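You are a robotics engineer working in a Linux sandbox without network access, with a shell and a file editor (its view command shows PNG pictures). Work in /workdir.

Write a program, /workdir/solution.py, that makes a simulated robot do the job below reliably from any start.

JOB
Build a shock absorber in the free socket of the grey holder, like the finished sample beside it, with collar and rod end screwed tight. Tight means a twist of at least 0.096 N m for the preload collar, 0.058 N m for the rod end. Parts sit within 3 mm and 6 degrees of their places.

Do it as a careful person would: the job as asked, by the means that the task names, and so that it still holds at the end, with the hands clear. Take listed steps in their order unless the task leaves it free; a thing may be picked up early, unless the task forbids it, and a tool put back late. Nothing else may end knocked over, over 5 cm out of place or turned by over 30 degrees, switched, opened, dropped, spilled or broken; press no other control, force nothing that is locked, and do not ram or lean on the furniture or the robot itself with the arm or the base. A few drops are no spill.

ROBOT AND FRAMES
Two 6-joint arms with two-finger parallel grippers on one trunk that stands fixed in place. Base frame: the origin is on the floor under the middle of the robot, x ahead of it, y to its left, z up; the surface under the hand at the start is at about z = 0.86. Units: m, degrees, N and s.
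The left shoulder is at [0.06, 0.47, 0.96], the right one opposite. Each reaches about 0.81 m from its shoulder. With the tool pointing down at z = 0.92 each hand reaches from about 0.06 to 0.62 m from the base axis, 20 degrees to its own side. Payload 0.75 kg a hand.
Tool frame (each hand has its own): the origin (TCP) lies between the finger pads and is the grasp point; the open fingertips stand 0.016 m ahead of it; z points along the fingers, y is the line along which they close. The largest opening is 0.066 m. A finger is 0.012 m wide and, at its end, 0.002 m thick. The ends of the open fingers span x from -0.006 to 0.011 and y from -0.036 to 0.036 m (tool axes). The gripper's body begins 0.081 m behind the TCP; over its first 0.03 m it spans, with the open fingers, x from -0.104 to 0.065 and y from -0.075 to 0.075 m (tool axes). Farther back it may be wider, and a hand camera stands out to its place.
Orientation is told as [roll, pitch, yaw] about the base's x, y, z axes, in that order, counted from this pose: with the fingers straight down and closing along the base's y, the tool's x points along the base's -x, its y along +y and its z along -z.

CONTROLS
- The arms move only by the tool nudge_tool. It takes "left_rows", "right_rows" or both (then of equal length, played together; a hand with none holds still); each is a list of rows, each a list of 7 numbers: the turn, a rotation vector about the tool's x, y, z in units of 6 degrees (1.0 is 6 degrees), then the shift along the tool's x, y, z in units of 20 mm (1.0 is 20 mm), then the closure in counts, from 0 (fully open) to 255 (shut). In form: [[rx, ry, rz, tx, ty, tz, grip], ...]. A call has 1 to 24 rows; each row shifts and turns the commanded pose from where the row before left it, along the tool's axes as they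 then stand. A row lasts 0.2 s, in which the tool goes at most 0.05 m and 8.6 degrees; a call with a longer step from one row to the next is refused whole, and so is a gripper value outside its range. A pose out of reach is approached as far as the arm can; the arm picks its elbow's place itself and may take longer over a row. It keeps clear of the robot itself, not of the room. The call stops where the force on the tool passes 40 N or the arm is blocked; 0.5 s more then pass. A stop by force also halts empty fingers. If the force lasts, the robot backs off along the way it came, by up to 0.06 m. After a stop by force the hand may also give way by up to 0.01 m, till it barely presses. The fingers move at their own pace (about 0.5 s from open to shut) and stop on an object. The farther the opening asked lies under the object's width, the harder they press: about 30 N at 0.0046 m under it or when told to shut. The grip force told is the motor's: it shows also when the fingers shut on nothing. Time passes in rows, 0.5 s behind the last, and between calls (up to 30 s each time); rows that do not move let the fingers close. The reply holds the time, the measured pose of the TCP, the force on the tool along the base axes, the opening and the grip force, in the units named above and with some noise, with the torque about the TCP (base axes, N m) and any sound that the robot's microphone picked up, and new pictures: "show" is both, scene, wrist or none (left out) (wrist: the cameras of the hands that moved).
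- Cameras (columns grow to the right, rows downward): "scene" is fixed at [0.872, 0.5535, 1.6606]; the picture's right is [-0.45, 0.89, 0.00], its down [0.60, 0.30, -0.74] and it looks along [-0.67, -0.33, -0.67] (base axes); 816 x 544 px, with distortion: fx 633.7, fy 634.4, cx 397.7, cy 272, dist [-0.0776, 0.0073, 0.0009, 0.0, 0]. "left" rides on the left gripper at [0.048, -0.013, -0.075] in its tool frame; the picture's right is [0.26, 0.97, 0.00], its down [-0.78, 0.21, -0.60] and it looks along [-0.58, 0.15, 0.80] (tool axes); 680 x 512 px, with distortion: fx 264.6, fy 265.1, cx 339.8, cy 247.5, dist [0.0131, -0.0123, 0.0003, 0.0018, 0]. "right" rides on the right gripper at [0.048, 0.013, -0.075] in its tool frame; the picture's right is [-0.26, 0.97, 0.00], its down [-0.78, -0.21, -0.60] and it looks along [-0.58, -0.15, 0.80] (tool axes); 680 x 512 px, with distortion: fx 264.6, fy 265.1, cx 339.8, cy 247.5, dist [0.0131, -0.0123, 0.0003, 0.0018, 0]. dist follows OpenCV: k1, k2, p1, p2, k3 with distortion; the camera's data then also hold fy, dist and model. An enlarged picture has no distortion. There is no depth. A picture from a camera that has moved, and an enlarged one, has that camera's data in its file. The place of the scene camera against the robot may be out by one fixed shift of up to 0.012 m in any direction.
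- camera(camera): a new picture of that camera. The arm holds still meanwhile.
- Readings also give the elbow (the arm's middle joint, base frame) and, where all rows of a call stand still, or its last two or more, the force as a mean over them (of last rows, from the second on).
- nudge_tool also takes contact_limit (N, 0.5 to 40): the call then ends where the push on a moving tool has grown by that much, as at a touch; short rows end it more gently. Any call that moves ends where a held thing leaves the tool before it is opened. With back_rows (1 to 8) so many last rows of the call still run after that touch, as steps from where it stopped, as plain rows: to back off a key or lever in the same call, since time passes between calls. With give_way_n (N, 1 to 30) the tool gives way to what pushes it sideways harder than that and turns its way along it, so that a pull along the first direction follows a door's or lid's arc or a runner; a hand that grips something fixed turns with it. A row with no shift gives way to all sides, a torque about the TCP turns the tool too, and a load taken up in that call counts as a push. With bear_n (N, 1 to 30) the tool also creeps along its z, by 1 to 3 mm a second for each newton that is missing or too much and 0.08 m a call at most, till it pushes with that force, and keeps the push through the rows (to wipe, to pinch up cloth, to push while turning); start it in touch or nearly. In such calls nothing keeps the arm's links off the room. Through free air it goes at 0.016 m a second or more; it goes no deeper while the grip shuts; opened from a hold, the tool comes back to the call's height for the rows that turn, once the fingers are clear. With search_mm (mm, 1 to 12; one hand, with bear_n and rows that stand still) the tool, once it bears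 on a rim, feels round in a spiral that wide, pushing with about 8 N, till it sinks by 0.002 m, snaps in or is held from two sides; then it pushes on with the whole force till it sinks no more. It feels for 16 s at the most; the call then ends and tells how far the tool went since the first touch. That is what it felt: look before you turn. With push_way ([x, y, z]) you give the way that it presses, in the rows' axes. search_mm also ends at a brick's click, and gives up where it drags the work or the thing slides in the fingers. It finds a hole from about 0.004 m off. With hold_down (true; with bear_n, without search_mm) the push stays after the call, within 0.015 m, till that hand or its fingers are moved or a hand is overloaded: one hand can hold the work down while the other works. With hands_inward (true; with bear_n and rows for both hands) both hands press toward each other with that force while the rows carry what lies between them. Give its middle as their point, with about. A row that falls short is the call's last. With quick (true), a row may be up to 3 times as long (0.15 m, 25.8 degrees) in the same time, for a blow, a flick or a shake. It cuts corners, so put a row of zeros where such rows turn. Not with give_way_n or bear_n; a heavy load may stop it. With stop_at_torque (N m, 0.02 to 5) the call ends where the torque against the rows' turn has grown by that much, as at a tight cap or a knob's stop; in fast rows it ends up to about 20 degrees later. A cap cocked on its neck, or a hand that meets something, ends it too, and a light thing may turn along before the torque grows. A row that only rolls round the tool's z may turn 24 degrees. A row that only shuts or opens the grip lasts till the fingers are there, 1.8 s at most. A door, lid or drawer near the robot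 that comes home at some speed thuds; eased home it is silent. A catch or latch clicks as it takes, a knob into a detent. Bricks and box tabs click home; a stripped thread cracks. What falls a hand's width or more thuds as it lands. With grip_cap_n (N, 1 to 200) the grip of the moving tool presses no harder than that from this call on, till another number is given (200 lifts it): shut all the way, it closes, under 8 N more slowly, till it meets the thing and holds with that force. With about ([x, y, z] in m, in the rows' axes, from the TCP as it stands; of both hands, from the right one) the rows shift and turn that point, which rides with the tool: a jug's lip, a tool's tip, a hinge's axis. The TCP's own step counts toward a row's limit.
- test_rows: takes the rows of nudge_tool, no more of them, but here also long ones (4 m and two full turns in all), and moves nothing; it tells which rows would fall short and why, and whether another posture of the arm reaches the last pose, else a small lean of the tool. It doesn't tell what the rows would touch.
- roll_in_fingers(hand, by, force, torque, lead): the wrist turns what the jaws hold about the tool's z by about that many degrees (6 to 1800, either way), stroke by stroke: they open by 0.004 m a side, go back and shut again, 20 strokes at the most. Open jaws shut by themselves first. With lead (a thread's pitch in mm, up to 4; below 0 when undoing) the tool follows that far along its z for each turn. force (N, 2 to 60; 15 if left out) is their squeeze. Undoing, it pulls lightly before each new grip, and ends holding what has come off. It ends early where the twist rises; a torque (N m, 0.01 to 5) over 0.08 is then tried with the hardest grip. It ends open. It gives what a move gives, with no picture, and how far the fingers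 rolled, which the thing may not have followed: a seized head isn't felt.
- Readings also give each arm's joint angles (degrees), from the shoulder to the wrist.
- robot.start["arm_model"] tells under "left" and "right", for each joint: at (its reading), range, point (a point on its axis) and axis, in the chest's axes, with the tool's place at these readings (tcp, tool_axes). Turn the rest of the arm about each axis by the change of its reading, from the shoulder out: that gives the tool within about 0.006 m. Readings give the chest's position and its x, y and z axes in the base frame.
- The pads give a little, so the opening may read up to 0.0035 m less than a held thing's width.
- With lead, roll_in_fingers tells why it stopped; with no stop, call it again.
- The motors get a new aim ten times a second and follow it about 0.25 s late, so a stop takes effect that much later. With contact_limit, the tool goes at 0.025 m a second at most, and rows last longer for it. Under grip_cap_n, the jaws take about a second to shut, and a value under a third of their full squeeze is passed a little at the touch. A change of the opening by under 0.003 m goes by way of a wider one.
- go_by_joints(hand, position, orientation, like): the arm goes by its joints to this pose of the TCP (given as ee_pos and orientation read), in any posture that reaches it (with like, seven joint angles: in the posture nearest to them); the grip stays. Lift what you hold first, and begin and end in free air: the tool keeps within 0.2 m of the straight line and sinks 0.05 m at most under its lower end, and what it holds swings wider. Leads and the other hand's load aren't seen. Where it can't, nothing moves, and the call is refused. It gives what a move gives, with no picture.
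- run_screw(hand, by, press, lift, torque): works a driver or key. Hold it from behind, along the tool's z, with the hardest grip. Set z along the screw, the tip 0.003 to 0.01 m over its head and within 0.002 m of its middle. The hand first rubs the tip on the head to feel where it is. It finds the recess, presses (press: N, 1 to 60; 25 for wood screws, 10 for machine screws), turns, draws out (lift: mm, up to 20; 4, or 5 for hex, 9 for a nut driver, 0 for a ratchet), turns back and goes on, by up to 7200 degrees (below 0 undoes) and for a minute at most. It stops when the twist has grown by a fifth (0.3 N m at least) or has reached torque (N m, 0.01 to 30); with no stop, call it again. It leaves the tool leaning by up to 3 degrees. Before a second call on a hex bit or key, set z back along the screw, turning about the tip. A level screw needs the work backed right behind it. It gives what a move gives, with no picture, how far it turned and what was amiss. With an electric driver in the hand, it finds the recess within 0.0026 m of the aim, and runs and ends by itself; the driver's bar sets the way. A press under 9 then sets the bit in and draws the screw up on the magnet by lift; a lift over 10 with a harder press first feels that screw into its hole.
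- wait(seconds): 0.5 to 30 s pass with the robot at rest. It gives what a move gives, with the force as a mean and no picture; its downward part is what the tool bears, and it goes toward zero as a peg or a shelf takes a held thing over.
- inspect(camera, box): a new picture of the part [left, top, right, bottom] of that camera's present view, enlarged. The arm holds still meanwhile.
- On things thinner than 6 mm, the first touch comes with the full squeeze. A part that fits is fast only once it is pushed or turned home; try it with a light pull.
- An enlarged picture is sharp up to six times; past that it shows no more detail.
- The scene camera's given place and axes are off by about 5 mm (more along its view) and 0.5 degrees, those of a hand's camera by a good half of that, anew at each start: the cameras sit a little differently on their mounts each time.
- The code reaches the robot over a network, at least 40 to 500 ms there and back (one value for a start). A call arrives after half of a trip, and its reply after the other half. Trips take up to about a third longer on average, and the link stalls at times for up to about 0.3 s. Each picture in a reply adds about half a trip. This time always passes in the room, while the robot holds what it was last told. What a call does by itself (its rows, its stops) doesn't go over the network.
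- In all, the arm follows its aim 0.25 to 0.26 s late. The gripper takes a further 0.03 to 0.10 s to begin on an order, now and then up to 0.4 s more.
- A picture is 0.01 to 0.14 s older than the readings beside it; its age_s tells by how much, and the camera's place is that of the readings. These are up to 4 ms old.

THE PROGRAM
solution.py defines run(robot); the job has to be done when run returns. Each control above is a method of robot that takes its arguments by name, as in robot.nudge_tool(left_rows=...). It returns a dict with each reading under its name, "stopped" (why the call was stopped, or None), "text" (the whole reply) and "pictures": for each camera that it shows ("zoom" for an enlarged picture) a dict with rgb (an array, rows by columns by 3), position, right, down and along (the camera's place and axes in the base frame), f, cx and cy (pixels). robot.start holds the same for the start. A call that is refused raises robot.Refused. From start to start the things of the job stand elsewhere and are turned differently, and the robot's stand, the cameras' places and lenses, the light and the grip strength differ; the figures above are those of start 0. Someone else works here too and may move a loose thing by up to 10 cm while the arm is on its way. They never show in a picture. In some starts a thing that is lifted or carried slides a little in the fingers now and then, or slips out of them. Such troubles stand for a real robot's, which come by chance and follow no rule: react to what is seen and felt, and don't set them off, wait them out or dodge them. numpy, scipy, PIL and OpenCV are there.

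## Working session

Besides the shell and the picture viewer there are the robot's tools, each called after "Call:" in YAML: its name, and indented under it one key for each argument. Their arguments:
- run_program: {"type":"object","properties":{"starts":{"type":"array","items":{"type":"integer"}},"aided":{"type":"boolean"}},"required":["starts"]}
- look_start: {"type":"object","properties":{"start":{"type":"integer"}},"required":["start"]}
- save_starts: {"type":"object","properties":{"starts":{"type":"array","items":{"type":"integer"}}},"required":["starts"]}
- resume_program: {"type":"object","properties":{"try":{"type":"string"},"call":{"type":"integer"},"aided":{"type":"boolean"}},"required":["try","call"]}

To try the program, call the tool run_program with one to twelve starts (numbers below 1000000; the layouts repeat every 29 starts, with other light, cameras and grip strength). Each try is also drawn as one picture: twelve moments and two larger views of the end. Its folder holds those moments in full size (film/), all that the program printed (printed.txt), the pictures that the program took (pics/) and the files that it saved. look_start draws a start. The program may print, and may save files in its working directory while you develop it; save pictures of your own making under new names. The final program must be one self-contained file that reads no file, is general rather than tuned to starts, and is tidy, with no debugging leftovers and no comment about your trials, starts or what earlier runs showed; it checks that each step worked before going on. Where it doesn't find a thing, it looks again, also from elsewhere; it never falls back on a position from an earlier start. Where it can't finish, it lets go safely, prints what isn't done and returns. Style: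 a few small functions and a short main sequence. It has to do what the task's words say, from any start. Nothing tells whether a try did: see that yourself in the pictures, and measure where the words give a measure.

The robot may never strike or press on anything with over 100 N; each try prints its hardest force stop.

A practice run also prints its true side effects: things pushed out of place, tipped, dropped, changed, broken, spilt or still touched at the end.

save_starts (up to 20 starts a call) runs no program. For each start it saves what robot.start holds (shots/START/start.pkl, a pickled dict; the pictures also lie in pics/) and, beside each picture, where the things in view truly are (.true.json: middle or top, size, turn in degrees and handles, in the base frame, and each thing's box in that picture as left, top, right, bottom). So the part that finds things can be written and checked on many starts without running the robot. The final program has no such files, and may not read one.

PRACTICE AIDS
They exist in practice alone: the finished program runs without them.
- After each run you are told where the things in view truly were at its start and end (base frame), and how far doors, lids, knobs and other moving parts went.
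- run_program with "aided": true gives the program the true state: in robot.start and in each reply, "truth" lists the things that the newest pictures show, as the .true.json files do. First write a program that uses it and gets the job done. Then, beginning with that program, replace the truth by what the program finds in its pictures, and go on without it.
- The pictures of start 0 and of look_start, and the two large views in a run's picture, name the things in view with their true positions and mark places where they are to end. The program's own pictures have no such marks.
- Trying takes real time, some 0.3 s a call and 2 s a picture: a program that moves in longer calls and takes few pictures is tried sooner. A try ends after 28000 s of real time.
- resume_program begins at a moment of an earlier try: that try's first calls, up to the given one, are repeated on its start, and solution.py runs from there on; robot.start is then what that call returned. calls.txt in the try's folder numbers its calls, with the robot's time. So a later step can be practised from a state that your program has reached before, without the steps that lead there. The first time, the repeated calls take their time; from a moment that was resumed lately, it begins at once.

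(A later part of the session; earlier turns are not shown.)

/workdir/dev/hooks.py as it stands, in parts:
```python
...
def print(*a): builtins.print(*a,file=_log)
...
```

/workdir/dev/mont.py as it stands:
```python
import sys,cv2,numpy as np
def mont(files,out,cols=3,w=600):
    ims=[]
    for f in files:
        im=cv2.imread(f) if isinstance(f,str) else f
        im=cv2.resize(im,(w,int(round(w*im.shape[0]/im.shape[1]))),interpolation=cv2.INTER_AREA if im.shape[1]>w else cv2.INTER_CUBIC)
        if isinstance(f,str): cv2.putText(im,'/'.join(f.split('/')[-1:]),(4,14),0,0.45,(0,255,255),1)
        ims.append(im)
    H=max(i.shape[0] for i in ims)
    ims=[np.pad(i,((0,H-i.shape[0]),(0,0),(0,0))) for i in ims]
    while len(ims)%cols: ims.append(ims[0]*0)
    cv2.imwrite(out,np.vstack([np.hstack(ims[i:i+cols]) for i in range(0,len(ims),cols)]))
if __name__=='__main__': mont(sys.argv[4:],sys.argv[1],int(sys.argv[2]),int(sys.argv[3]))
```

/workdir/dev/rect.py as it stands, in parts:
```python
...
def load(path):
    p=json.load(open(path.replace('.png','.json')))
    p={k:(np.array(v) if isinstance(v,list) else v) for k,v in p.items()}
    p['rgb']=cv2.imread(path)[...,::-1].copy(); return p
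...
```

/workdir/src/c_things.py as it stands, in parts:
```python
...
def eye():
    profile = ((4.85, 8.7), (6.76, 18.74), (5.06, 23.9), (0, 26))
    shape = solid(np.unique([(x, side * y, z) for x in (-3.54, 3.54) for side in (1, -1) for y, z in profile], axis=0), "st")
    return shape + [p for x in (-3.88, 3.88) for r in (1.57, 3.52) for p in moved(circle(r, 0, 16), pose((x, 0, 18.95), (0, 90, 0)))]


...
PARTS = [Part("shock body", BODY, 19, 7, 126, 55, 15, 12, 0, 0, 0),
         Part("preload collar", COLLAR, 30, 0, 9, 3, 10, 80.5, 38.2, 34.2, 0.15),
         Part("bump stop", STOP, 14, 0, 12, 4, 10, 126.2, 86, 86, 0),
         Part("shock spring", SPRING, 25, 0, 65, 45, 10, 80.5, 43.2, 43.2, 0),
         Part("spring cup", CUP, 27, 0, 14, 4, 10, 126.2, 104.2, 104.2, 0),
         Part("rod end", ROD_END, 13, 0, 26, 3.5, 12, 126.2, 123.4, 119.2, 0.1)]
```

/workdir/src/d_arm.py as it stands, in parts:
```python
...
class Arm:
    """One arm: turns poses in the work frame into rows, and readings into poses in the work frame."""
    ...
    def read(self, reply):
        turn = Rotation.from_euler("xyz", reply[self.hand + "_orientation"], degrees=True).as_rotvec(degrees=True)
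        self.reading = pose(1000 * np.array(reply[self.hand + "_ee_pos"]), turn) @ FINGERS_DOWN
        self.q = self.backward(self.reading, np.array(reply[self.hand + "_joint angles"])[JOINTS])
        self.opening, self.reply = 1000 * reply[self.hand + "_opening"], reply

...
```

```bash
cd /workdir && cat src/f_job.py && cat dev/hooks.py dev/e7.py dev/mk.py
```

```text
# ---------------------------------------------------------------- the job

HEADINGS, LEANS = range(-110, 111, 5), (30, 35, 40, 45, 50)


class Job:
    def __init__(self, robot, stand):
        self.robot, self.places, self.built, self.build, self.axis = robot, {}, [], [], np.eye(4)
        self.arms = [Arm(robot, hand, stand) for hand in ("left", "right")]

    def posts(self, without=None, build=True):
        """What stands about: sample, plate, block, the clutter behind the holder, loose parts and the build."""
        posts = [(0, -72, 16, 146), (0, 0, 17, 31), (0, 0, 40, 8), (0, -72, 40, 8), (*BLOCK_AT[:2, 3], 29, 26),
                 (130, -120, 60, 108)]
        posts += [(*self.places[p.name][:2, 3], max(p.width / 2, 10), p.height)
                  for p in PARTS if p.name in self.places and p is not without]
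        return posts + [(0, 0, 15, 146 if len(self.built) == 6 else 126)] * (build and bool(self.built))

    def park(self, arm):
        home = arm.stand @ pose((250, arm.side * 420, 1150)) @ FINGERS_DOWN
        if norm((arm.tool() - home)[:3, 3]) > 30:
            travel(arm, home, self.posts(), grip=OPEN)

    def turn_to(self, arm):
        for other in self.arms:
            if other is not arm:
                self.park(other)

    def calibrate(self, arm):
        """Looks at the holder from several sides to learn where the hand and its camera truly are."""
        side, frame = arm.side, [(x, y, z) for x in (-30, 30) for y, z in ((-100, 0), (30, 0), (-72, 140))]
        self.turn_to(arm)
        for i, (point, heading, lean) in enumerate([((-110, 30 * side, 200), -25 * side, 20), ((-130, 110 * side - 20, 185), -55 * side, 35),
                                                    ((-170, -20, 170), 0, 30), ((-150, -60 * side - 20, 180), 15 * side, 25),
                                                    ((-120, 20 * side, 170), -20 * side, 40)]):
            arm.follow(glide(arm.tool(), hand_pose(point, heading, lean)))
            if i == 0:
                arm.find_mount()
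            radius = 20 if arm.sightings else 50
            view = arm.look(frame, radius / 2 + 5)
            sight = unit(view.camera[:3, 3] - [0, 0, 40])
            guesses = [up(40) @ pose(sight * d, sight * a) @ up(-40) for a in range(-6, 7, 3) for d in (-15, 0, 15)]
            found = fit([view], HOLDER, np.eye(4), [30] * 3 + [5] * 3, scan(view, HOLDER, guesses, radius, 3), 12)
            if found.score > 0.5:
                arm.learn(found)

    def plan(self, part):
        """The arm, lean and headings for taking the part and for setting it in, with the most room."""
        place, posts, points = self.places[part.name], self.posts(part, False), hand_points(part.width + 18)
        best = -np.inf, None
        for arm in self.arms:
            for lean in LEANS:
                def merit(spot, heights, heading, posts):
                    poses = [hand_pose(spot + [0, 0, part.hold + z], heading, lean) for z in heights]
                    return min(14, *(room(arm, T, points, posts) for T in poses)), -0.04 * abs(heading - outward(arm, spot))
                takes = {h: merit(place[:3, 3], (0, 30), h, self.posts(part)) for h in HEADINGS}
                puts = {h: merit(np.zeros(3), (part.seat, self.clear(part) + 12), h, posts) for h in HEADINGS}
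                for take in HEADINGS:
                    put = take if part.shape is BODY else max(puts, key=lambda h: sum(puts[h]))
                    score = sum(takes[take]) + sum(puts[put]) - 0.15 * abs(lean - 35)
                    best = max(best, (score, (arm, lean, take, put)), key=lambda entry: entry[0])
        return best[1]

    def measure(self, arm, shape, expected, span, radius, spread, screens=(), guesses=()):
        """Looks at a shape between two of its heights, up to `radius` from where it is expected."""
        view = arm.look(apply(expected, [(0, 0, z) for z in span]), 17 + radius)
        view.screens += screens
        return fit([view], shape, expected, spread, scan(view, shape, [expected, *guesses], radius))

    def pick(self, arm, part, lean, heading):
        place, opening, span = self.places[part.name], part.width + 18, (part.foot, part.height)

        def grasp(above=0):
            spot = apply(place, [0, 0, part.hold]) + (0.5 if part.height < 30 else 4) * ahead(heading)
            return hand_pose(spot + above * (np.eye(3)[2] - 0.5 * ahead(heading)), heading, lean)

        travel(arm, grasp(35), self.posts(), grip=OPEN)
        found = self.measure(arm, part.shape, place, span, 10, [5, 5, 1.5, 0.3, 0.3, 10])
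        if found.score < 0.42:
            raise Trouble(f"the {part.name} is not where it was seen")
        place = found.pose
        arm.move(grasp(8), 10, grip=opening)
        place = self.measure(arm, part.shape, place, span, 2, [2, 2, 1, 0.3, 0.3, 3]).pose
        arm.sink(CORNER, apply(grasp(), CORNER), 4)
        arm.settle(CORNER, apply(grasp(), CORNER), 1.2, tries=2)
        arm.set_grip(0, part.squeeze, 7)
        tell(arm, "gripped")
        held = inv(arm.tool()) @ place
        held[1, 3] -= apply(held, [0, 0, part.hold])[1]
        del self.places[part.name]
        arm.move(up(40) @ arm.tool(), 8)
        return self.in_hand(arm, part, held)

    def in_hand(self, arm, part, held, screens=()):
        """How the part lies in the tool frame; it may have slid or swung between the pads."""
        if arm.opening < part.width / 3:
            raise Trouble(f"the {part.name} is not in the hand")
        tool, span = arm.tool(), (part.foot, part.height)
        turned = [tool @ held @ up(0, yaw) for yaw in range(-30, 31, 10)] * (part.shape is ROD_END)
        found = self.measure(arm, part.shape, tool @ held, span, 2, [1.5, 1.5, 1.5, 2, 2, 10], screens, turned)
        if found.score < 0.55:
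            swung = [tool @ up(10) @ pose(turn=(0, angle, 0)) @ up(-10) @ held for angle in range(-24, 25, 6)]
            found = max(found, self.measure(arm, part.shape, tool @ held, span, 12, [5, 2, 5, 8, 8, 10], screens, swung),
                        key=lambda entry: entry.score)
        return inv(tool) @ found.pose

    def sight(self, arm, screens=()):
        """Corrects the arm's stand by a look at the holder."""
        view = arm.look([(0, 0, 0), (0, 0, 126), (0, -72, 0), (0, -72, 100)], 28)
        view.screens += screens
        found = fit([view], HOLDER, np.eye(4), [1.2] * 3 + [0.35] * 3)
        if found.score > 0.5:
            arm.stand = inv(found.pose) @ arm.stand

    def find_axis(self, arm, screens=()):
        """Measures how the build, or else the empty socket, stands."""
        shape, span = (self.build, (45, 126)) if self.build else (HOLDER, (0, 45))
        self.axis = self.measure(arm, shape, self.axis, span, 2, [1.2, 1.2, 0.8, 0.7, 0.7, 2], screens).pose

    def clear(self, part):
        """The least height at which the part passes over the build."""
        return 126.2 if self.build else 30 - part.foot

    def over(self, part, held, height, heading, lean):
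        """The tool pose that holds the part on the build's axis at this height."""
        x, y, _ = (hand_pose((0, 0, 0), heading, lean) @ held)[:3, 0]
        return self.axis @ up(height, 0 if part.shape is BODY else np.degrees(np.arctan2(y, x))) @ inv(held)

    def set_in(self, arm, part, held, lean, heading):
        """Brings the part over the build, lowers it to where it rests and lets go; tells how it lies there."""
        def over(height):
            return self.over(part, held, height, heading, lean)

        def spot(height):
            return apply(self.axis, [0, 0, height + part.foot])

        load = apply(held, np.r_[ring(part.width / 2, part.foot, 8), ring(part.width / 2, part.height, 8)])
        travel(arm, pose(-60 * ahead(heading)) @ over(self.clear(part) + 20), self.posts(), load)
        self.sight(arm, self.build + moved(part.shape, arm.tool() @ held))
        for attempt in range(4):
            arm.move(over(self.clear(part) + 20), 10)
            arm.move(over(self.clear(part) + 7), 3)
            held = self.in_hand(arm, part, held)
            self.find_axis(arm, moved(part.shape, arm.tool() @ held))
            foot = apply(held, [0, 0, part.foot])
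            print("hover", twist(inv(self.axis) @ arm.tool() @ held), "axis", twist(self.axis))
            arm.sink(foot, spot(part.meet + 2.5), 7)
            arm.settle(foot, spot(part.meet), 0.5)
            if arm.sink(foot, spot(max(part.meet - 4, part.rest - 1)), 2.5):
                arm.sink(foot, spot(part.rest), 7)
            tell(arm, "pushed")
            held = self.in_hand(arm, part, held, moved(self.build or SOCKET, self.axis))
            where = inv(self.axis) @ arm.tool() @ held
            print("pushed", twist(where))
            if where[2, 3] < part.rest + 2.5:
                arm.set_grip(part.width + 14, rows=3)
                arm.move(pose([0, 0, 12] - 25 * ahead(heading)) @ arm.tool(), 8)
                return up(part.rest, twist(where)[5])
        raise Trouble(f"the {part.name} does not go on")

    def seated(self, arm, part, where):
        """How the part sits on the build."""
        if self.build:
            self.find_axis(arm, moved(part.shape, self.axis @ where))
        higher = [self.axis @ where @ up(z) for z in (-3, 3, 6)]
        found = self.measure(arm, part.shape, self.axis @ where, (part.foot, part.height), 2, [1, 1, 3, 1, 1, 10],
                             moved(self.build, self.axis), higher)
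        if found.score < 0.33:
            raise Trouble(f"the {part.name} is not on the build")
        return inv(self.axis) @ found.pose

    def plan_turns(self, part, height):
        """The arm, lean and headings for a long clockwise stroke round the build."""
        points, posts = hand_points(part.width + 14), [p for p in self.posts(build=False) if p[:2] != (0, 0)]
        strokes = []
        for arm in self.arms:
            easiest = outward(arm, np.zeros(3))
            for lean in range(25, 56, 5):
                free = [h for h in HEADINGS if room(arm, hand_pose((0, 0, height), h, lean), points, posts) > 9]
                for run in np.split(free, np.flatnonzero(np.diff(free) > 5) + 1):
                    strokes += [(min(first - last, 105) - 0.8 * abs(lean - 35) - 0.3 * max(first - easiest, easiest - last),
                                 (arm, lean, first, last)) for first in run for last in run if first > last + 15]
        if not strokes:
            raise Trouble(f"there is no room to turn the {part.name}")
        return max(strokes, key=lambda entry: entry[0])[1]

    def tighten(self, part, where):
        """Screws the part down stroke by stroke, until it is on its seat and withstands its torque."""
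        hold, opening = (0.5 if part.shape is COLLAR else 10), part.width + 14
        arm, lean, first, last = self.plan_turns(part, part.seat + hold)
        print("turns", arm.hand, lean, first, last)
        self.turn_to(arm)

        def spot():
            return apply(self.axis, [0, 0, where[2, 3] + hold])

        def arc(start, end, sink=0):
            return [hand_pose(spot() - [0, 0, sink], h, lean) for h in np.linspace(start, end, int(abs(end - start) / 7) + 2)]

        heading, tight = (first + last) / 2, 0
        travel(arm, pose([0, 0, 20] - 40 * ahead(heading)) @ hand_pose(spot(), heading, lean), self.posts(), grip=opening)
        where = self.seated(arm, part, where)
        arm.move(hand_pose(spot(), heading, lean), 6)
        for stroke in range(90):
            square = first - (first - twist(self.axis @ where)[5]) % 90
            start = square if part.shape is ROD_END and square > last + 15 else first
            arm.follow(arc(heading, start))
            arm.settle(CORNER, spot(), 2, 1.8, 3)
            arm.set_grip(0, rows=3)
            tell(arm, "shut")
            stopped = arm.follow(arc(start, last, 0.5), free=False, stop_at_torque=part.torque)
            tell(arm, "turned")
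            heading = np.degrees(np.arctan2(*arm.tool()[1::-1, 2]))
            arm.follow([arm.tool()] * 2, opening, free=False)
            where = where @ up(0, heading - start)
            if stopped or stroke % 3 == 2:
                where = self.seated(arm, part, where)
                print("stroke", stroke, start, round(heading), twist(where), self.robot.truth[part.name], self.robot.truth["shock body"]["yaw"])
            tight += bool(stopped and where[2, 3] < part.seat + 1)
            if tight == 2:
                arm.move(pose([0, 0, 12] - 25 * ahead(heading)) @ arm.tool(), 8)
                return where
        raise Trouble(f"the {part.name} does not get tight")

    def mount(self, part):
        arm, lean, take, put = self.plan(part)
        print("---", part.name, arm.hand, lean, take, put)
        self.turn_to(arm)
        held = self.pick(arm, part, lean, take)
        where = self.set_in(arm, part, held, lean, put)
        self.built.append(part.name)
        where = self.seated(arm, part, where)
        print("seated", twist(where), self.robot.truth[part.name])
        save(self, part.name.split()[-1] + "_on", where=where)
        if part.torque:
            where = self.tighten(part, where)
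        self.build = self.build + moved(part.shape, where if self.build else np.eye(4))
        save(self, part.name.split()[-1])
import pickle,os,time,sys,types,builtins
_m=types.ModuleType('devtypes'); sys.modules['devtypes']=_m; _m.Piece=Piece; Piece.__module__='devtypes'
_log=open('log.txt','w',buffering=1)
def print(*a): builtins.print(*a,file=_log)
np.set_printoptions(suppress=True,linewidth=220,precision=2)
_fit=fit; _N=[0]; FITS=[]
def draw(view,items):
    im=np.clip(view.rgb,0,255).astype(np.uint8)[...,::-1].copy()
    for (shape,T),col in zip(items,[(0,255,0),(255,0,255),(255,255,0),(0,0,255)]*3):
        for u in view.edges(shape,T)[0]: cv2.circle(im,tuple(np.round(u*16).astype(int)),14,col,-1,cv2.LINE_AA,4)
    return im
def label(shape):
    if len(shape)>=len(BODY) and shape is not BODY and shape[0].planes.shape==BODY[0].planes.shape and np.allclose(shape[0].planes,BODY[0].planes): return 'BUILD'
    for k,v in globals().items():
        if v is shape and k.isupper(): return k
    return f'shape{len(shape)}'
def fit(views,shape,expected,spread,start=None,reach=8):
    f=_fit(views,shape,expected,spread,start,reach); _N[0]+=1
    print(f'  fit{_N[0]:03d} {label(shape)} score {f.score:.2f} off',twist(inv(expected)@f.pose),'sd',np.sqrt(np.diag(f.doubt)))
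    for i,v in enumerate(views): cv2.imwrite(f'fit{_N[0]:03d}_{i}.jpg',draw(v,[(shape,f.pose)]))
    pickle.dump(dict(shape=[tuple(p) for p in shape] if label(shape)=='BUILD' else None,label=label(shape),pose=f.pose,expected=expected,spread=spread,score=f.score,views=[dict(png=cv2.imencode('.png',v.picture['rgb'])[1],f=v.f,cx=v.centre[0],cy=v.centre[1],camera=v.camera,screens=[tuple(p) for p in v.screens],**getattr(v,'info',{})) for v in views]),open(f'fit{_N[0]:03d}.pkl','wb'))
    return f
_init=View.__init__
def _keep(s,picture,*a): _init(s,picture,*a); s.picture=picture
View.__init__=_keep
_look=Arm.look
def _look2(s,*a):
    v=_look(s,*a); v.info=dict(tool=s.tool(),opening=s.opening,hand=s.hand,mount=s.mount,q=s.q); return v
Arm.look=_look2
def tell(arm,note=''):
    o=arm.reply;h=arm.hand;T=arm.tool()
    print(f"t={o['t']} {note} corner",apply(T,CORNER),'F',o[h+'_ft_force'],'M',o[h+'_moment'],'open %.1f'%arm.opening,'grip',o[h+'_grip_force'],o['stopped'] or '')
def truth(robot,reply=None): return {t['name']:t for t in (reply or robot.start)['truth']}
class Counted:
    def __init__(s,r): s.r=r; s.n=0; s.start=r.start; s.Refused=r.Refused
    def __getattr__(s,k):
        f=getattr(s.r,k)
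        def g(**kw):
            s.n+=1; o=f(**kw)
            if 'truth' in o: s.truth={t['name']:t for t in o['truth']}
            extra=[l for l in o.get('text','').splitlines() if not l.startswith(('t:','left','right','chest'))]
            if k!='inspect' and (extra or o.get('stopped')): print('   >>',s.n,k,o.get('stopped'),extra)
            return o
        return g
def save(job,name,**extra):
    r=job.robot
    d=dict(job={k:v for k,v in vars(job).items() if k not in('robot','arms')},arms=[{k:v for k,v in vars(a).items() if k!='robot'} for a in job.arms],start=r.start,n=r.n,N=_N[0],extra=extra)
    pickle.dump(d,open(f'{name}.pkl','wb')); print('== saved',name,'at call',r.n)
def restore(robot,path):
    d=pickle.load(open(path,'rb')); robot.start=d['start']; robot.n=d['n']; _N[0]=d['N']; job=Job.__new__(Job); vars(job).update(d['job']); job.robot=robot; job.arms=[]
    for v in d['arms']: a=Arm.__new__(Arm); vars(a).update(v); a.robot=robot; job.arms.append(a)
    return job,d['extra']
def snap(job,point,margin=40):
    lens=job.robot.start['pictures']['scene']
    return job.robot.inspect(camera='scene',box=zoom_box(lens,job.W@camera_pose(lens),np.reshape(point,(-1,3)),margin))['pictures']['zoom']
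def aided_job(robot):
    t=truth(robot); S=1000*np.array(t['finished shock absorber']['centre'])+[0,72,0]; S[2]=860; W=inv(pose(S))
    job=Job(robot,W); job.W=W
    for a in job.arms: a.swing(pose((250,a.side*420,1150))@FINGERS_DOWN)
    for p in PARTS: job.places[p.name]=BLOCK_AT if p.shape is BODY else pose(apply(W,1000*np.array(t[p.name]['centre']))*[1,1,0],(0,0,t[p.name]['yaw']+90))
    return job
def refresh(job,note):
    r=job.robot; r.all=getattr(r,'all',{}) if 'all' in vars(r) else dict(truth(r))
    for cam in ('scene','left','right'):
        r.inspect(camera=cam,box=[0,0,600,450] if cam!='scene' else [0,0,816,544]); 
        for n,t in r.truth.items():
            if n in [p.name for p in PARTS]:
                o=r.all.get(n)
                if o and n not in job.built and (norm(np.subtract(o['centre'],t['centre']))>.002 or t['tilt']>3): print('!! MOVED',note,n,o['centre'],'->',t['centre'],'tilt',t['tilt'],'yaw',t['yaw'])
                r.all[n]=t
    for p in PARTS:
        if p.name not in job.built:
            t=r.all[p.name]; c=apply(job.W,1000*np.array(t['centre']))
            job.places[p.name]=pose(c*[1,1,0]+[0,0,-2*(p.shape is BODY)],(0,0,t['yaw']+90))
def run(robot):
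    import traceback
    robot=Counted(robot); job=aided_job(robot)
    for a in job.arms: job.calibrate(a)
    save(job,'cal')
    for part in PARTS:
        for attempt in range(3):
            refresh(job,'before '+part.name)
            if robot.all[part.name]['tilt']>10: builtins.print('lying',part.name,robot.all[part.name]); return
            try: job.mount(part); break
            except Trouble as e:
                print('!! TROUBLE',e); builtins.print('trouble',part.name,e); save(job,'trouble%d'%robot.n)
                if part.name in job.built: return
                for a in job.arms:
                    if a.opening>3 and a.grip==0: builtins.print('still held'); return
                    a.move(up(60)@a.tool(),10,grip=OPEN); job.park(a)
    for a in job.arms: job.park(a)
    refresh(job,'end')
import glob,sys
src=''.join(open(f).read() for f in sorted(glob.glob('/workdir/src/[a-y]_*.py')))
for t in sys.argv[1:]: src+='\n\n'+open(t).read()
open('/workdir/solution.py','w').write(src); compile(src,'solution.py','exec'); print(len(src.splitlines()),'lines')
```

View /workdir/start0/pics/000_scene.png

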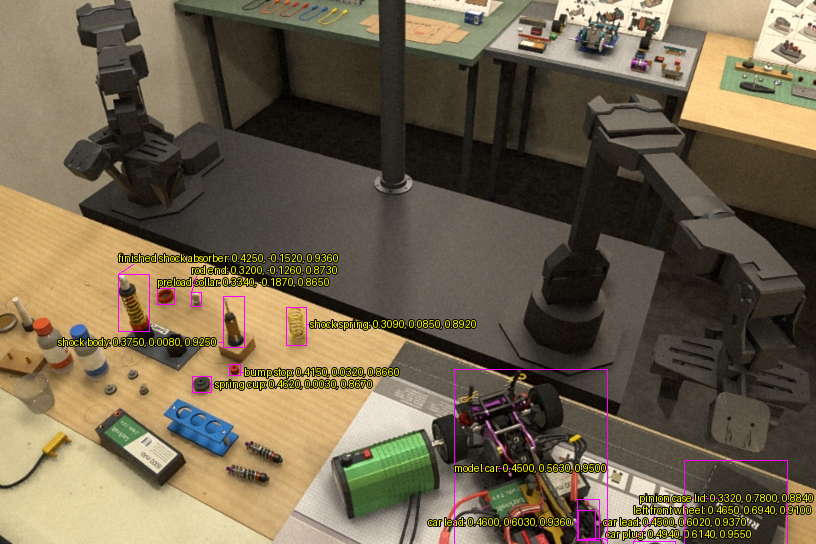

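```bash
cd /workdir && cat dev/mock.py dev/lg.sh dev/lib.py dev/e8.py; ls runs | tail -30; cat shots/0/pics/000_scene.true.json | python3 -c "
import json,sys
d=json.load(sys.stdin)
for t in d['things']: print(t)
"
```

```text
"""Smoke test: ideal arms, blank pictures, every fit returns what is expected."""
import sys,os,pickle,json,numpy as np,copy,time
k=sys.argv[1] if len(sys.argv)>1 else '3'
os.makedirs(f'/tmp/mock_start{k}',exist_ok=True); os.chdir(f'/tmp/mock_start{k}')
G={'__name__':'sol'}; exec(compile(open('/workdir/solution.py').read(),'solution.py','exec'),G); globals().update({k:v for k,v in G.items() if k not in('print','k','__name__')})
S=pickle.load(open(f'/workdir/shots/{k}/start.pkl','rb')); S['truth']=json.load(open(f'/workdir/shots/{k}/pics/000_scene.true.json'))['things']
G['_fit' if '_fit' in G else 'fit']=lambda views,shape,expected,spread,start=None,reach=8: Fit(expected,.8,np.diag([.1]*6)**2)
G['scan']=lambda view,shape,guesses,*a,**k: guesses[0] if not hasattr(G['scan'],'pair') else (.5,guesses[0])
G['PARTS'][:]=[p._replace(rest=p.seat) for p in G['PARTS']]
class R:
    class Refused(Exception): pass
    def __init__(s):
        s.start=S; s.o={k:v for k,v in S.items() if k!='pictures'}; s.o['stopped']=None; s.o['text']=''; s.a={h:Arm(s,h,np.eye(4)) for h in('left','right')}; s.cmd={h:a.command for h,a in s.a.items()}; s.calls=0; s.turned=0
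    def put(s,h,stopped=None):
        a=s.a[h]; q=a.backward(s.cmd[h],a.q); assert np.abs(a.forward(q)[0]-s.cmd[h]).max()<3,('out of reach',h,s.cmd[h]); q=q-a.sag(q); q=a.true=np.clip(getattr(a,'true',q),q-STICK,q+STICK); a.q=q; T=a.forward(q)[0]; a.reading=T
        j=np.zeros(7); j[JOINTS]=q; s.o.update({h+'_ee_pos':list(T[:3,3]/1000),h+'_orientation':list(Rotation.from_matrix((T@FINGERS_DOWN)[:3,:3]).as_euler('xyz',degrees=True)),h+'_joint angles':list(j),'stopped':stopped}); s.calls+=1
        return dict(s.o)
    def nudge_tool(s,left_rows=None,right_rows=None,**o):
        h='left' if left_rows else 'right'; rows=np.array(left_rows or right_rows); assert 1<=len(rows)<=24 and np.isfinite(rows).all()
        for r in rows:
            assert norm(r[:3])*6<=8.6 and norm(r[3:6])*20<=50 and 0<=r[6]<=255,r
            s.cmd[h]=s.cmd[h]@pose(r[3:6]*20,r[:3]*6); s.put(h); s.calls-=1
        s.o[h+'_opening']=max(.0659*(1-r[6]/255),getattr(s,'width',.018)); s.o['t']+=.2*len(rows)+.7
        s.turned+='stop_at_torque' in o
        return s.put(h,'torque' if 'stop_at_torque' in o and s.turned%5 in(4,0) else None)
    def go_by_joints(s,hand,position,orientation,**o):
        s.cmd[hand]=pose(1000*np.array(position),Rotation.from_euler('xyz',orientation,degrees=True).as_rotvec(degrees=True))@FINGERS_DOWN; return s.put(hand)
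    def inspect(s,camera,box):
        p=dict(S['pictures'][camera]); assert box[2]>box[0] and box[3]>box[1]
        if camera!='scene':
            T=s.a[camera].reading@s.a[camera].told_camera; p.update(position=T[:3,3]/1000,right=T[:3,0],down=T[:3,1],along=T[:3,2])
        s.calls+=1; return dict(s.o,pictures={'zoom':p},truth=S['truth'])
    def camera(s,camera): return dict(s.o,pictures={camera:s.inspect(camera,[0,0,1,1])['pictures']['zoom']})
    def wait(s,seconds): return dict(s.o)
r=R(); t=time.time()
try: G['run'](r)
finally: print('calls',r.calls,'robot time %.0f'%r.o['t'],'cpu %.0f'%(time.time()-t))
#!/bin/bash
sed 's/ sd \[.*//; s/stopped in row/STOP/; s/(\(left\|right\) hand).*//; s/.size.: [^]]*\], //; s/{.name.: //; s/ M \[[^]]*\]//; s/, .foot_top.*//; s/  */ /g' /workdir/runs/$1/log.txt | cut -c1-170
import glob,pickle,json,sys,time
for f in sorted(glob.glob('/workdir/src/[a-y]_*.py')): exec(compile(open(f).read(),f,'exec'))
np.set_printoptions(suppress=True,linewidth=220,precision=2)
from mont import mont
def draw(view,items,k=1,raw=None):
    im=np.clip(view.rgb if raw is None else raw,0,255).astype(np.uint8)[...,::-1].copy()
    if k!=1: im=cv2.resize(im,None,fx=k,fy=k,interpolation=cv2.INTER_CUBIC)
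    for (shape,T),col in zip(items,[(0,255,0),(255,0,255),(255,255,0),(0,0,255)]*3):
        for u in view.edges(shape,T)[0]: cv2.circle(im,tuple(np.round(((u+.5)*k-.5)*16).astype(int)),16,col,-1,cv2.LINE_AA,4)
    return im
def tool_pose(o,h):
    T=pose(1000*np.array(o[h+'_ee_pos'])); T[:3,:3]=Rotation.from_euler('xyz',o[h+'_orientation'],degrees=True).as_matrix()@np.diag([-1.,1,-1]); return T
def pic(png):
    j=json.load(open(png[:-4]+'.json')); j['rgb']=cv2.imread(png)[...,::-1].copy(); return j
def zooms(run): return sorted(glob.glob(f'/workdir/runs/{run}/pics/*_zoom.png'))
def load_fit(path):
    d=pickle.load(open(path,'rb')); vs=[]
    for v in d['views']:
        raw=cv2.imdecode(v['png'],1); V=View(dict(rgb=raw,f=v['f'],cx=v['cx'],cy=v['cy']),v['camera'],[Piece(*p) for p in v['screens']]); V.raw=raw; V.info=v; vs.append(V)
    d['views']=vs; return d
def crop(view,shape,T,pad=25,size=420,dots=True):
    uv=view.pixels(apply(T,np.concatenate([p.edges[:,0] for p in shape]))); c=(uv.min(0)+uv.max(0))/2; r=(uv.max(0)-uv.min(0)).max()/2+pad; k=size/(2*r)
    M=np.array([[k,0,size/2-k*c[0]],[0,k,size/2-k*c[1]]]); im=cv2.warpAffine(np.clip(255*(view.raw/255.)**.7,0,255).astype(np.uint8)[...,::-1].copy(),M,(size,size),flags=cv2.INTER_CUBIC)
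    if dots:
        for u in view.edges(shape,T)[0]: cv2.circle(im,tuple(np.round((M@np.r_[u,1])*16).astype(int)),20,(0,255,0),-1,cv2.LINE_AA,4)
    return im[::-1,::-1].copy()
def run(robot):
    robot=Counted(robot); job,_=restore(robot,'/workdir/runs/021_start41/body.pkl')
    for a in job.arms: a.robot=robot
    real=robot.r
    class Spy:
        def __getattr__(s,k):
            f=getattr(robot,k)
            def g(**kw):
                if k=='nudge_tool' and len(kw.get('right_rows',[]))>4:
                    t=real.test_rows(right_rows=kw['right_rows']); print('TEST',{k:v for k,v in t.items() if k!='text'} if 0 else '',t['text'][:600])
                o=f(**kw)
                if k=='nudge_tool':
                    print('Q',len(kw.get('right_rows',[])),o['right_joint angles'],[l for l in o['text'].splitlines() if not any(l.startswith(x) for x in o)],[k for k in o if k not in robot.start])
                return o
            return g
    job.arms[1].robot=Spy()
    job.arms[1].settle=lambda *a,**k: None if job.arms[1].opening>40 else sys.exit()
    job.mount(PARTS[1])
011_start23
011_start3
012_start3
012_start9
013_start3
014_start3
015_start3
016_start3
017_start3
017_start4
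017_start9
018_start3
018_start4
019_start3
019_start4
020_start3
020_start4
021_start30
021_start31
021_start34
021_start36
021_start39
021_start40
021_start41
021_start46
021_start48
021_start51
021_start53
021_start57
022_start41
{'name': 'shock body', 'centre': [0.375, 0.008, 0.925], 'size': [0.022, 0.025, 0.119], 'yaw': -90.0, 'tilt': 0, 'foot_top_z': [0.865, 0.984], 'box': [223, 296, 244, 347]}
{'name': 'bump stop', 'centre': [0.415, 0.032, 0.866], 'size': [0.014, 0.014, 0.012], 'yaw': -5.0, 'tilt': 0, 'foot_top_z': [0.86, 0.872], 'box': [229, 364, 240, 375]}
{'name': 'shock spring', 'centre': [0.309, 0.085, 0.892], 'size': [0.025, 0.025, 0.065], 'yaw': 94.0, 'tilt': 0, 'foot_top_z': [0.86, 0.925], 'box': [286, 307, 306, 345]}
{'name': 'spring cup', 'centre': [0.462, 0.003, 0.867], 'size': [0.027, 0.027, 0.014], 'yaw': -152.0, 'tilt': 0, 'foot_top_z': [0.86, 0.874], 'box': [192, 376, 211, 392]}
{'name': 'preload collar', 'centre': [0.334, -0.187, 0.865], 'size': [0.03, 0.03, 0.009], 'yaw': -110.0, 'tilt': 0, 'foot_top_z': [0.86, 0.869], 'box': [157, 288, 174, 304]}
{'name': 'rod end', 'centre': [0.32, -0.126, 0.873], 'size': [0.014, 0.013, 0.026], 'yaw': 133.0, 'tilt': 0, 'foot_top_z': [0.86, 0.886], 'box': [191, 292, 201, 306]}
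{'name': 'car lead', 'centre': [0.45, 0.602, 0.937], 'corners': [[0.481, 0.614, 0.952], [0.481, 0.614, 0.952], [0.421, 0.585, 0.92], [0.421, 0.585, 0.92]], 'top_z': 0.952, 'box': [577, 499, 599, 540]}
{'name': 'car lead', 'centre': [0.46, 0.603, 0.936], 'corners': [[0.487, 0.612, 0.952], [0.487, 0.612, 0.952], [0.437, 0.588, 0.92], [0.437, 0.588, 0.92]], 'top_z': 0.952, 'box': [578, 510, 595, 539]}
{'name': 'finished shock absorber', 'centre': [0.425, -0.152, 0.936], 'size': [0.03, 0.03, 0.138], 'yaw': -90.0, 'tilt': 0, 'foot_top_z': [0.867, 1.005], 'box': [118, 274, 149, 331]}
{'name': 'car plug', 'centre': [0.494, 0.614, 0.955], 'size': [0.014, 0.008, 0.023], 'yaw': 98.0, 'tilt': 107, 'foot_top_z': [0.948, 0.962], 'box': [587, 538, 602, 558]}
{'name': 'left front wheel', 'centre': [0.465, 0.694, 0.91], 'moves': 'turns', 'axis': [0.73, -0.68, 0.0], 'pivot': [0.474, 0.685, 0.91], 'now': -0.0, 'shut_open': [0.0, 360.0], 'box': [633, 541, 675, 559]}
{'name': 'body clip', 'centre': [0.52, 0.682, 0.96], 'size': [0.028, 0.01, 0.001], 'yaw': -43.0, 'tilt': 0, 'foot_top_z': [0.959, 0.96]}
{'name': 'steering knuckle', 'centre': [0.475, 0.66, 0.912], 'moves': 'turns', 'axis': [0.0, 0.0, 1.0], 'pivot': [0.477, 0.683, 0.91], 'now': 0.0, 'shut_open': [0.0, 18.0]}
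{'name': 'car power switch', 'centre': [0.409, 0.594, 0.897], 'handles': [[0.409, 0.595, 0.898]], 'moves': 'slides', 'axis': [0.68, 0.73, 0.0], 'now': 0.0, 'shut_open': [0.0, 0.006]}
{'name': 'pinion case lid', 'centre': [0.332, 0.78, 0.884], 'handles': [[0.266, 0.793, 0.883]], 'moves': 'turns', 'axis': [0.19, 0.98, 0.0], 'pivot': [0.396, 0.768, 0.882], 'now': -0.0, 'shut_open': [0.0, 115.0], 'box': [684, 460, 787, 557]}
{'name': 'model car', 'centre': [0.45, 0.563, 0.95], 'size': [0.177, 0.397, 0.132], 'yaw': -43.0, 'tilt': 0, 'foot_top_z': [0.883, 1.016], 'box': [454, 369, 607, 562]}
```

```bash
cd /workdir && grep -h "MOVED" runs/021_*/log.txt | cut -c1-150; cd dev && python3 - <<'E'
exec(open('lib.py').read())
S=pickle.load(open('/workdir/shots/0/start.pkl','rb'))
class R: start=S
for h in('left','right'):
    a=Arm(R,h,np.eye(4)); print(a.zero,a.range)
    print(a.pivots, a.axes); print(a.tool_zero)
    # distances
    P=a.pivots
    print([round(norm(P[i+1]-P[i]),1) for i in range(5)], norm(a.tool_zero[:3,3]-P[4]))
import glob
rows=[]
for k in range(29):
    t={x['name']:x for x in json.load(open(f'/workdir/shots/{k}/pics/000_scene.true.json'))['things']}
    for c in('left','right'):
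        try: t.update({x['name']:x for x in json.load(open(f'/workdir/shots/{k}/pics/000_{c}.true.json'))['things']})
        except Exception as e: pass
    if 'finished shock absorber' not in t: print(k,'no sample'); continue
    s=1000*np.array(t['finished shock absorber']['centre'])[:2]+[0,72]
    print(k,s,*[(1000*np.array(t[p.name]['centre'])[:2]-s).round().astype(int) if p.name in t else None for p in PARTS])
E
```

```text
!! MOVED before preload collar preload collar [0.329, 0.0, 0.865] -> [0.308, 0.093, 0.865] tilt 0 yaw 12.0
!! MOVED before bump stop bump stop [0.351, 0.17, 0.866] -> [0.448, 0.163, 0.866] tilt 0 yaw -78.0
!! MOVED before bump stop bump stop [0.413, -0.183, 0.866] -> [0.336, -0.148, 0.866] tilt 0 yaw -136.0
!! MOVED before preload collar preload collar [0.372, -0.178, 0.865] -> [0.354, -0.235, 0.865] tilt 0 yaw -150.0
!! MOVED before spring cup rod end [0.442, -0.188, 0.873] -> [0.447, -0.185, 0.873] tilt 0 yaw -2.0
[-34.66   1.9   86.09  -0.05  93.68 -34.58] [[-175. -104.    2. -175. -105. -175.]
 [ 175.   70.  178.  175.  126.  175.]]
[[  60.2  470.   912. ]
 [  60.2  470.   960. ]
 [ 117.3  509.5 1257.9]
 [ 281.7  623.2 1264.9]
 [ 363.9  680.  1268.4]
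 [ 361.4  678.3 1163.7]] [[ 0.    0.   -1.  ]
 [-0.57  0.82  0.  ]
 [-0.57  0.82  0.  ]
 [-0.82 -0.57 -0.04]
 [-0.57  0.82  0.  ]
 [ 0.02  0.02  1.  ]]
[[  -1.     -0.     -0.02  359.1 ]
 [  -0.      1.     -0.02  676.8 ]
 [   0.02   -0.02   -1.   1068.8 ]
 [   0.      0.      0.      1.  ]]
[np.float64(48.0), np.float64(305.9), np.float64(200.0), np.float64(100.0), np.float64(104.7)] 199.6833493308845
[50.25  6.86 77.75  0.   96.29 50.03] [[-175. -104.    2. -175. -105. -175.]
 [ 175.   70.  178.  175.  126.  175.]]
[[  60.2 -470.   911.9]
 [  60.2 -470.   960. ]
 [ 120.9 -397.  1250.7]
 [ 248.2 -243.9 1269.5]
 [ 311.9 -167.3 1278.9]
 [ 310.8 -168.6 1174.2]] [[ 0.    0.    1.  ]
 [-0.77  0.64  0.  ]
 [-0.77  0.64  0.  ]
 [ 0.64  0.77  0.09]
 [-0.77  0.64  0.  ]
 [-0.01 -0.01 -1.  ]]
[[  -1.     -0.     -0.01  309.9 ]
 [  -0.      1.     -0.01 -169.8 ]
 [   0.01   -0.01   -1.   1079.2 ]
 [   0.      0.      0.      1.  ]]
[np.float64(48.1), np.float64(305.8), np.float64(200.0), np.float64(100.1), np.float64(104.7)] 199.7256618464438
0 [425. -80.] [-50  88] [ -91 -107] [-10 112] [-116  165] [37 83] [-105  -46]
1 [ 475. -130.] [-50  88] [-125  -47] [-67 -95] [-133  121] [ -83 -212] [-102    9]
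2 [475.  70.] [-50  88] [-109 -128] [-65  22] [   6 -198] [-102  169] [  29 -150]
3 [425. -30.] [-50  88] [ -91 -118] [-143  121] [ -84 -253] [-112  -12] [ -82 -169]
4 [475.  20.] [-50  88] [ -42 -146] [-113  111] [-84 -29] [ -51 -253] [  -9 -268]
5 [425.  20.] [-50  88] [-96 -20] [ -1 232] [16 88] [-127  151] [  35 -197]
6 [425.  20.] [-50  88] [-103  -45] [ -42 -199] [25 96] [-175  152] [ -49 -140]
7 [425.  20.] [-50  88] [-131 -139] [-74 150] [-122  -55] [38 71] [-69 -78]
8 [425.  20.] [-50  88] [-164  -23] [-97 -82] [-60 158] [ 26 110] [ -61 -176]
9 [425. -30.] [-50  88] [-117   22] [-76 -25] [ 28 103] [-21 176] [ -26 -135]
10 [475. -80.] [-50  88] [-93 -26] [-77  37] [   9 -245] [-109  184] [  -1 -172]
11 [475. -30.] [-50  88] [-171 -104] [-87  35] [-70 -32] [ 13 123] [-111   -1]
12 [425.  70.] [-50  88] [  22 -158] [ -94 -199] [-134   96] [-83 207] [-113  -92]
13 [475. -80.] [-50  88] [-164 -100] [-86  34] [-123   96] [-136  -43] [ -34 -139]
14 [425. -30.] [-50  88] [-158  -93] [-113 -122] [-128  108] [ 43 173] [-155 -175]
15 [425. -80.] [-50  88] [ -37 -144] [-84 -42] [-98 179] [-92 -89] [ -13 -277]
16 no sample
17 [525. -80.] [-50  88] [-149  -94] [   1 -145] [-120   22] [-109 -229] [ -47 -151]
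18 [425.  20.] [-50  88] [-84 -30] [-153  -19] [-151 -169] [ -7 133] [ -69 -179]
19 [475.  20.] [-50  88] [-132 -126] [ -62 -204] [-108  -38] [-69 170] [-172 -159]
20 [475. -30.] [-50  88] [-115  -44] [  37 -122] [-44 202] [-64  18] [-68 -62]
21 [425. -80.] [-50  88] [-138   16] [-137 -149] [  -2 -165] [-69 -85] [ -42 -187]
22 [ 525. -130.] [-50  88] [-143   74] [-136  213] [-96  12] [-146  -10] [-54 -33]
23 [425. -30.] [-50  88] [-95 -48] [-53 165] [-156  -54] [-133   49] [  39 -178]
24 [525.  20.] [-50  88] [-153 -198] [-88 231] [-160  -97] [ -57 -121] [ -83 -208]
25 [475.  20.] [-50  88] [-92 -76] [-154   38] [-130  203] [ 23 108] [ -76 -128]
26 [425. -30.] [-50  88] [-108   27] [-158  126] [-171  -56] [-114  -76] [   1 -143]
27 [475.  20.] [-50  88] [-110   63] [27 88] [-106  -85] [ -33 -169] [-128  -22]
28 [475. -80.] [-50  88] [-154  -74] [ 18 113] [-126   63] [  33 -199] [-97 -20]
```

```bash
cd /workdir && for k in 34 48; do grep -E "shut|turned|^stroke|^turns" runs/021_start$k/log.txt | sed 's/t=[0-9.]* //; s/{.name.*//; s/  */ /g' | cut -c1-130 | awk 'NR<=14 || (NR>=30 && NR<=42)'; echo; done; grep -E "shut|turned|^stroke|^turns" runs/021_start36/log.txt | sed 's/t=[0-9.]* //; s/{.name.*yaw.:/yaw/; s/  */ /g' | cut -c1-130 | tail -22
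```

```text
turns left 30 -15 -110
shut corner [ 0.23 -0.16 40.42] F [-4.4, 5.8, -0.1] M [-0.13, -0.1, -0.05] open 28.6 grip 24.9 
turned corner [ 0.19 -0.85 40.12] F [-7.2, 4.5, 0.1] M [-0.05, -0.17, 0.07] open 28.6 grip 24.6 
shut corner [ 0.61 0.09 39.13] F [-2.2, 3.8, 0.8] M [0.13, 0.07, 0.01] open 28.6 grip 25.6 
turned corner [ 0.47 -0.56 39.75] F [-6.0, 3.8, -1.3] M [-0.1, -0.2, 0.09] open 28.6 grip 25.0 
shut corner [ 0.77 -0.13 40.09] F [-3.0, 5.4, -0.6] M [-0.14, -0.03, -0.05] open 28.6 grip 25.3 
turned corner [ 0.39 -0.93 40.11] F [-6.3, 3.5, -1.1] M [-0.13, -0.14, 0.12] open 28.6 grip 24.8 
stroke 2 -15 -110 [ 0.21 0.26 37.75 -0.18 0.36 168.88] 
shut corner [ 1.02 -0.45 39.17] F [-4.8, 8.3, 0.3] M [-0.12, -0.07, -0.06] open 28.6 grip 25.3 
turned corner [ 0.29 -0.94 39.41] F [-7.7, 4.3, -0.8] M [0.0, -0.22, 0.1] open 28.6 grip 24.9 
shut corner [ 1.12 -0.42 38.77] F [-0.2, 0.2, 3.7] M [0.22, 0.12, 0.07] open 28.6 grip 24.3 
turned corner [ 0.11 -0.97 39.19] F [-7.1, 4.5, -1.3] M [-0.1, -0.11, 0.12] open 28.6 grip 24.3 
shut corner [ 1.05 -0.09 39.68] F [-4.2, 6.5, -0.3] M [-0.18, -0.08, -0.05] open 28.6 grip 25.0 
turned corner [ 0.13 -1.48 39.59] F [-7.2, 5.0, 0.5] M [-0.07, -0.18, 0.11] open 28.6 grip 25.5 
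shut corner [ 2.02 -0.12 36.34] F [-3.9, 5.7, -0.7] M [-0.17, -0.08, -0.05] open 28.6 grip 25.0 
turned corner [ 0.42 -1.23 36.35] F [-8.7, 6.4, -1.1] M [-0.06, -0.14, 0.11] open 28.6 grip 24.8 
shut corner [ 1.09 0.03 36.83] F [-5.2, 6.1, 0.1] M [-0.12, -0.11, -0.08] open 28.6 grip 24.5 
turned corner [ 0.28 -1.12 37.08] F [-7.4, 5.6, 0.4] M [-0.05, -0.22, 0.08] open 28.6 grip 24.9 
shut corner [ 1.55 0.09 37.28] F [-5.1, 7.6, 0.3] M [-0.13, -0.05, -0.04] open 28.6 grip 24.8 
turned corner [ 0.25 -1.43 37.45] F [-6.9, 4.9, 0.6] M [-0.06, -0.17, 0.06] open 28.6 grip 24.0 
stroke 14 -15 -109 [ 0.05 0.02 34.41 -0.03 0.03 107.76] 
shut corner [ 1.23 -0.07 35.41] F [-4.4, 7.7, 0.3] M [-0.14, -0.07, -0.05] open 28.6 grip 25.0 
turned corner [ 0.38 -1.03 35.87] F [-7.8, 5.8, -0.2] M [-0.05, -0.15, 0.31] open 28.3 grip 24.3 
shut corner [ 2.07 -0.81 35.94] F [-2.1, 5.0, 1.1] M [0.08, -0.01, 0.0] open 28.3 grip 25.6 
turned corner [ -7.17 -13.1 45.78] F [-6.8, -0.2, 4.5] M [0.02, -0.14, 0.2] open 12.2 grip 25.0 
shut corner [ 1.63 -0.18 36.57] F [-4.1, 5.2, 0.0] M [-0.01, -0.05, -0.02] open 28.3 grip 25.3 
turned corner [ -6.83 -12.84 45.76] F [-5.5, 0.5, 4.7] M [0.09, -0.18, 0.13] open 12.5 grip 25.4 

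turns left 35 -5 -110
shut corner [ 0.46 -0.03 40.91] F [-1.5, 0.5, 2.3] M [0.1, -0.01, 0.1] open 28.6 grip 32.8 
turned corner [ 0.33 -1.05 40.82] F [-6.6, 4.2, -0.6] M [-0.08, -0.19, 0.06] open 28.6 grip 32.9 
shut corner [-0.18 -0.13 38.56] F [-5.9, 9.8, -1.0] M [-0.14, 0.0, -0.05] open 28.6 grip 32.5 
turned corner [ 0.76 -0.01 38.78] F [-9.5, 5.7, -0.4] M [-0.06, -0.17, 0.08] open 28.6 grip 33.5 
shut corner [ 0.1 -0.4 39.71] F [-4.3, 5.8, -0.2] M [-0.17, -0.01, -0.1] open 28.6 grip 32.8 
turned corner [ 0.4 -0.7 39.89] F [-9.1, 5.9, 0.9] M [-0.16, -0.21, 0.13] open 28.6 grip 32.8 
stroke 2 -5 -110 [ 0.03 -0.01 37.63 -0.24 -0.48 -122.01] 
shut corner [-0.08 -0.53 39.49] F [-6.1, 8.7, -0.5] M [-0.15, -0.05, -0.08] open 28.6 grip 32.6 
turned corner [ 0.45 -0.56 39.39] F [-8.4, 5.7, -0.5] M [-0.06, -0.2, 0.08] open 28.6 grip 33.1 
shut corner [ 0.55 -0.33 38.98] F [-5.7, 7.7, 1.2] M [-0.14, -0.02, -0.08] open 28.6 grip 32.5 
turned corner [ 0.62 -0.66 38.58] F [-8.5, 4.6, 0.5] M [-0.13, -0.17, 0.1] open 28.6 grip 33.0 
shut corner [-0.34 0.43 38.56] F [-1.5, 2.2, 1.0] M [0.15, 0.06, 0.13] open 28.6 grip 33.4 
turned corner [ 0.59 -0.45 38.88] F [-10.0, 5.4, 0.1] M [-0.1, -0.2, 0.08] open 28.6 grip 32.8 
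shut corner [-0.35 -0.06 37.2 ] F [-4.6, 4.9, 0.5] M [0.0, -0.03, -0.03] open 28.6 grip 33.4 
turned corner [ 0.7 -0.4 37.08] F [-9.0, 5.4, 0.2] M [-0.09, -0.17, 0.12] open 28.6 grip 32.8 
shut corner [ 1.31 0.21 36.69] F [-4.1, 6.5, -0.3] M [-0.21, -0.03, -0.13] open 28.6 grip 32.8 
turned corner [ 1.45 1.89 37.05] F [-9.5, 5.9, -0.3] M [-0.13, -0.09, 0.37] open 28.6 grip 32.6 
shut corner [ 1.22 0.45 37.79] F [-2.2, 1.9, 1.2] M [-0.02, 0.06, 0.0] open 28.6 grip 32.7 
turned corner [-4.49 -8.94 47.12] F [-6.3, 0.2, 5.1] M [-0.07, -0.17, 0.3] open 14.8 grip 31.1 
stroke 14 -5 -109 [ 0.06 -0.25 34.6 -0.61 0.53 67.83] 
shut corner [ 0.55 -0.06 36.39] F [-4.3, 5.8, 1.1] M [0.0, 0.06, 0.01] open 28.6 grip 33.3 
turned corner [ 5.61 -6.64 40.87] F [2.3, -2.1, -0.7] M [0.07, 0.17, -0.04] open 24.2 grip 32.9 stopped in row 10 (left hand): the
stroke 15 -5 -53 [-0.08 0.05 34.54 -0.4 -0.26 20.26] 
shut corner [ 0.3 -0.41 34.69] F [0.7, -1.5, 3.6] M [0.05, 0.15, 0.08] open 28.6 grip 33.1 
turned corner [-2.52 -8.43 41.46] F [-6.1, 0.1, -1.5] M [-0.07, -0.2, 0.09] open 23.9 grip 31.8 
shut corner [-0.57 0.22 34.29] F [-3.3, 5.4, 1.4] M [-0.13, -0.12, -0.07] open 28.6 grip 33.3 

turned corner [ -0.57 -1.21 130.05] F [-5.5, -10.4, -0.1] M [0.14, 0.05, 0.07] open 12.2 grip 30.5 
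stroke 23 90.77217504669036 1 [ -0.66 0.85 119.73 0.54 -0.79 -179.14] yaw 92.0, 'tilt': 0, 'foot_top_z': [0.979, 1.005]} -92.0
shut corner [ -0.1 -0.68 130.66] F [-4.3, -5.2, 0.8] M [0.03, -0.08, -0.03] open 6.1 grip 29.9 
turned corner [ 1.5 -1.84 130.46] F [-5.0, -10.5, 0.4] M [0.15, -0.03, 0.08] open 6.1 grip 30.4 
shut corner [ 0.42 -1.19 131.3 ] F [1.1, 0.6, 1.3] M [-0.22, 0.06, 0.08] open 12.2 grip 29.9 
turned corner [ 0.08 -0.6 130.82] F [-4.1, -10.0, 0.0] M [0.22, -0.07, 0.07] open 12.2 grip 29.9 
shut corner [ 0.53 -1.08 130.19] F [-3.8, -3.3, -0.2] M [-0.15, 0.06, 0.02] open 6.1 grip 30.2 
turned corner [ 0.99 -0.55 129.6 ] F [-4.9, -8.9, -0.1] M [0.12, 0.0, 0.05] open 6.1 grip 30.4 
stroke 26 90.97433295567693 0 [ -0.97 0.81 119.62 -0.2 -0.4 -91.35] yaw -179.0, 'tilt': 0, 'foot_top_z': [0.978, 1.004]} -92.0
shut corner [ 0.69 -1.63 128.83] F [-5.5, -6.3, 0.8] M [-0.01, -0.1, -0.05] open 12.2 grip 30.0 
turned corner [ 0.31 -0.03 128.99] F [-5.2, -10.5, -1.1] M [0.18, -0.02, 0.15] open 12.2 grip 29.5 
shut corner [ 0.01 -1.06 130.5 ] F [-1.4, -3.2, 0.3] M [-0.11, -0.07, 0.03] open 6.1 grip 30.0 
turned corner [ 1.9 0.14 130.26] F [4.8, 5.9, 6.0] M [-0.35, 0.17, -0.06] open 6.1 grip 29.5 stopped in row 10 (right hand): the t
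stroke 28 90.75426925955833 45 [ -0.99 0.48 119.61 -0.32 1.41 133.08] yaw 45.0, 'tilt': 0, 'foot_top_z': [0.978, 1.004]} -89.0
shut corner [ 0.68 -1.48 132.47] F [2.8, 3.6, -1.4] M [0.16, -0.07, 0.03] open 6.1 grip 30.9 
turned corner [ -0.7 -1.53 130.77] F [-5.8, -10.6, -3.2] M [0.13, -0.03, 0.28] open 6.1 grip 30.2 
stroke 29 44.59094231993993 1 [ -0.66 0.62 119.32 0.21 0.6 92.57] yaw 5.0, 'tilt': 0, 'foot_top_z': [0.978, 1.004]} -91.0
shut corner [ 0.72 -0.32 128.81] F [-1.4, -2.1, 1.2] M [-0.21, 0.02, 0.08] open 12.2 grip 30.1 
turned corner [ 0.67 -1.02 128.45] F [-4.0, -8.1, 0.1] M [0.12, 0.0, 0.32] open 13.3 grip 29.9 
shut corner [ 0.06 -0.62 127.63] F [-0.1, 0.3, 0.2] M [-0.21, 0.1, 0.06] open 11.4 grip 30.1 
turned corner [ -0.08 -1.14 128.3 ] F [-4.4, -5.0, -3.3] M [0.09, -0.21, -0.08] open 12.0 grip 30.2 stopped in row 4 (right hand):
stroke 31 90.0332324210969 75 [ -0.82 0.24 119.69 -1.34 -0.65 -14.29] yaw -68.0, 'tilt': 0, 'foot_top_z': [0.978, 1.004]} -92.0
```

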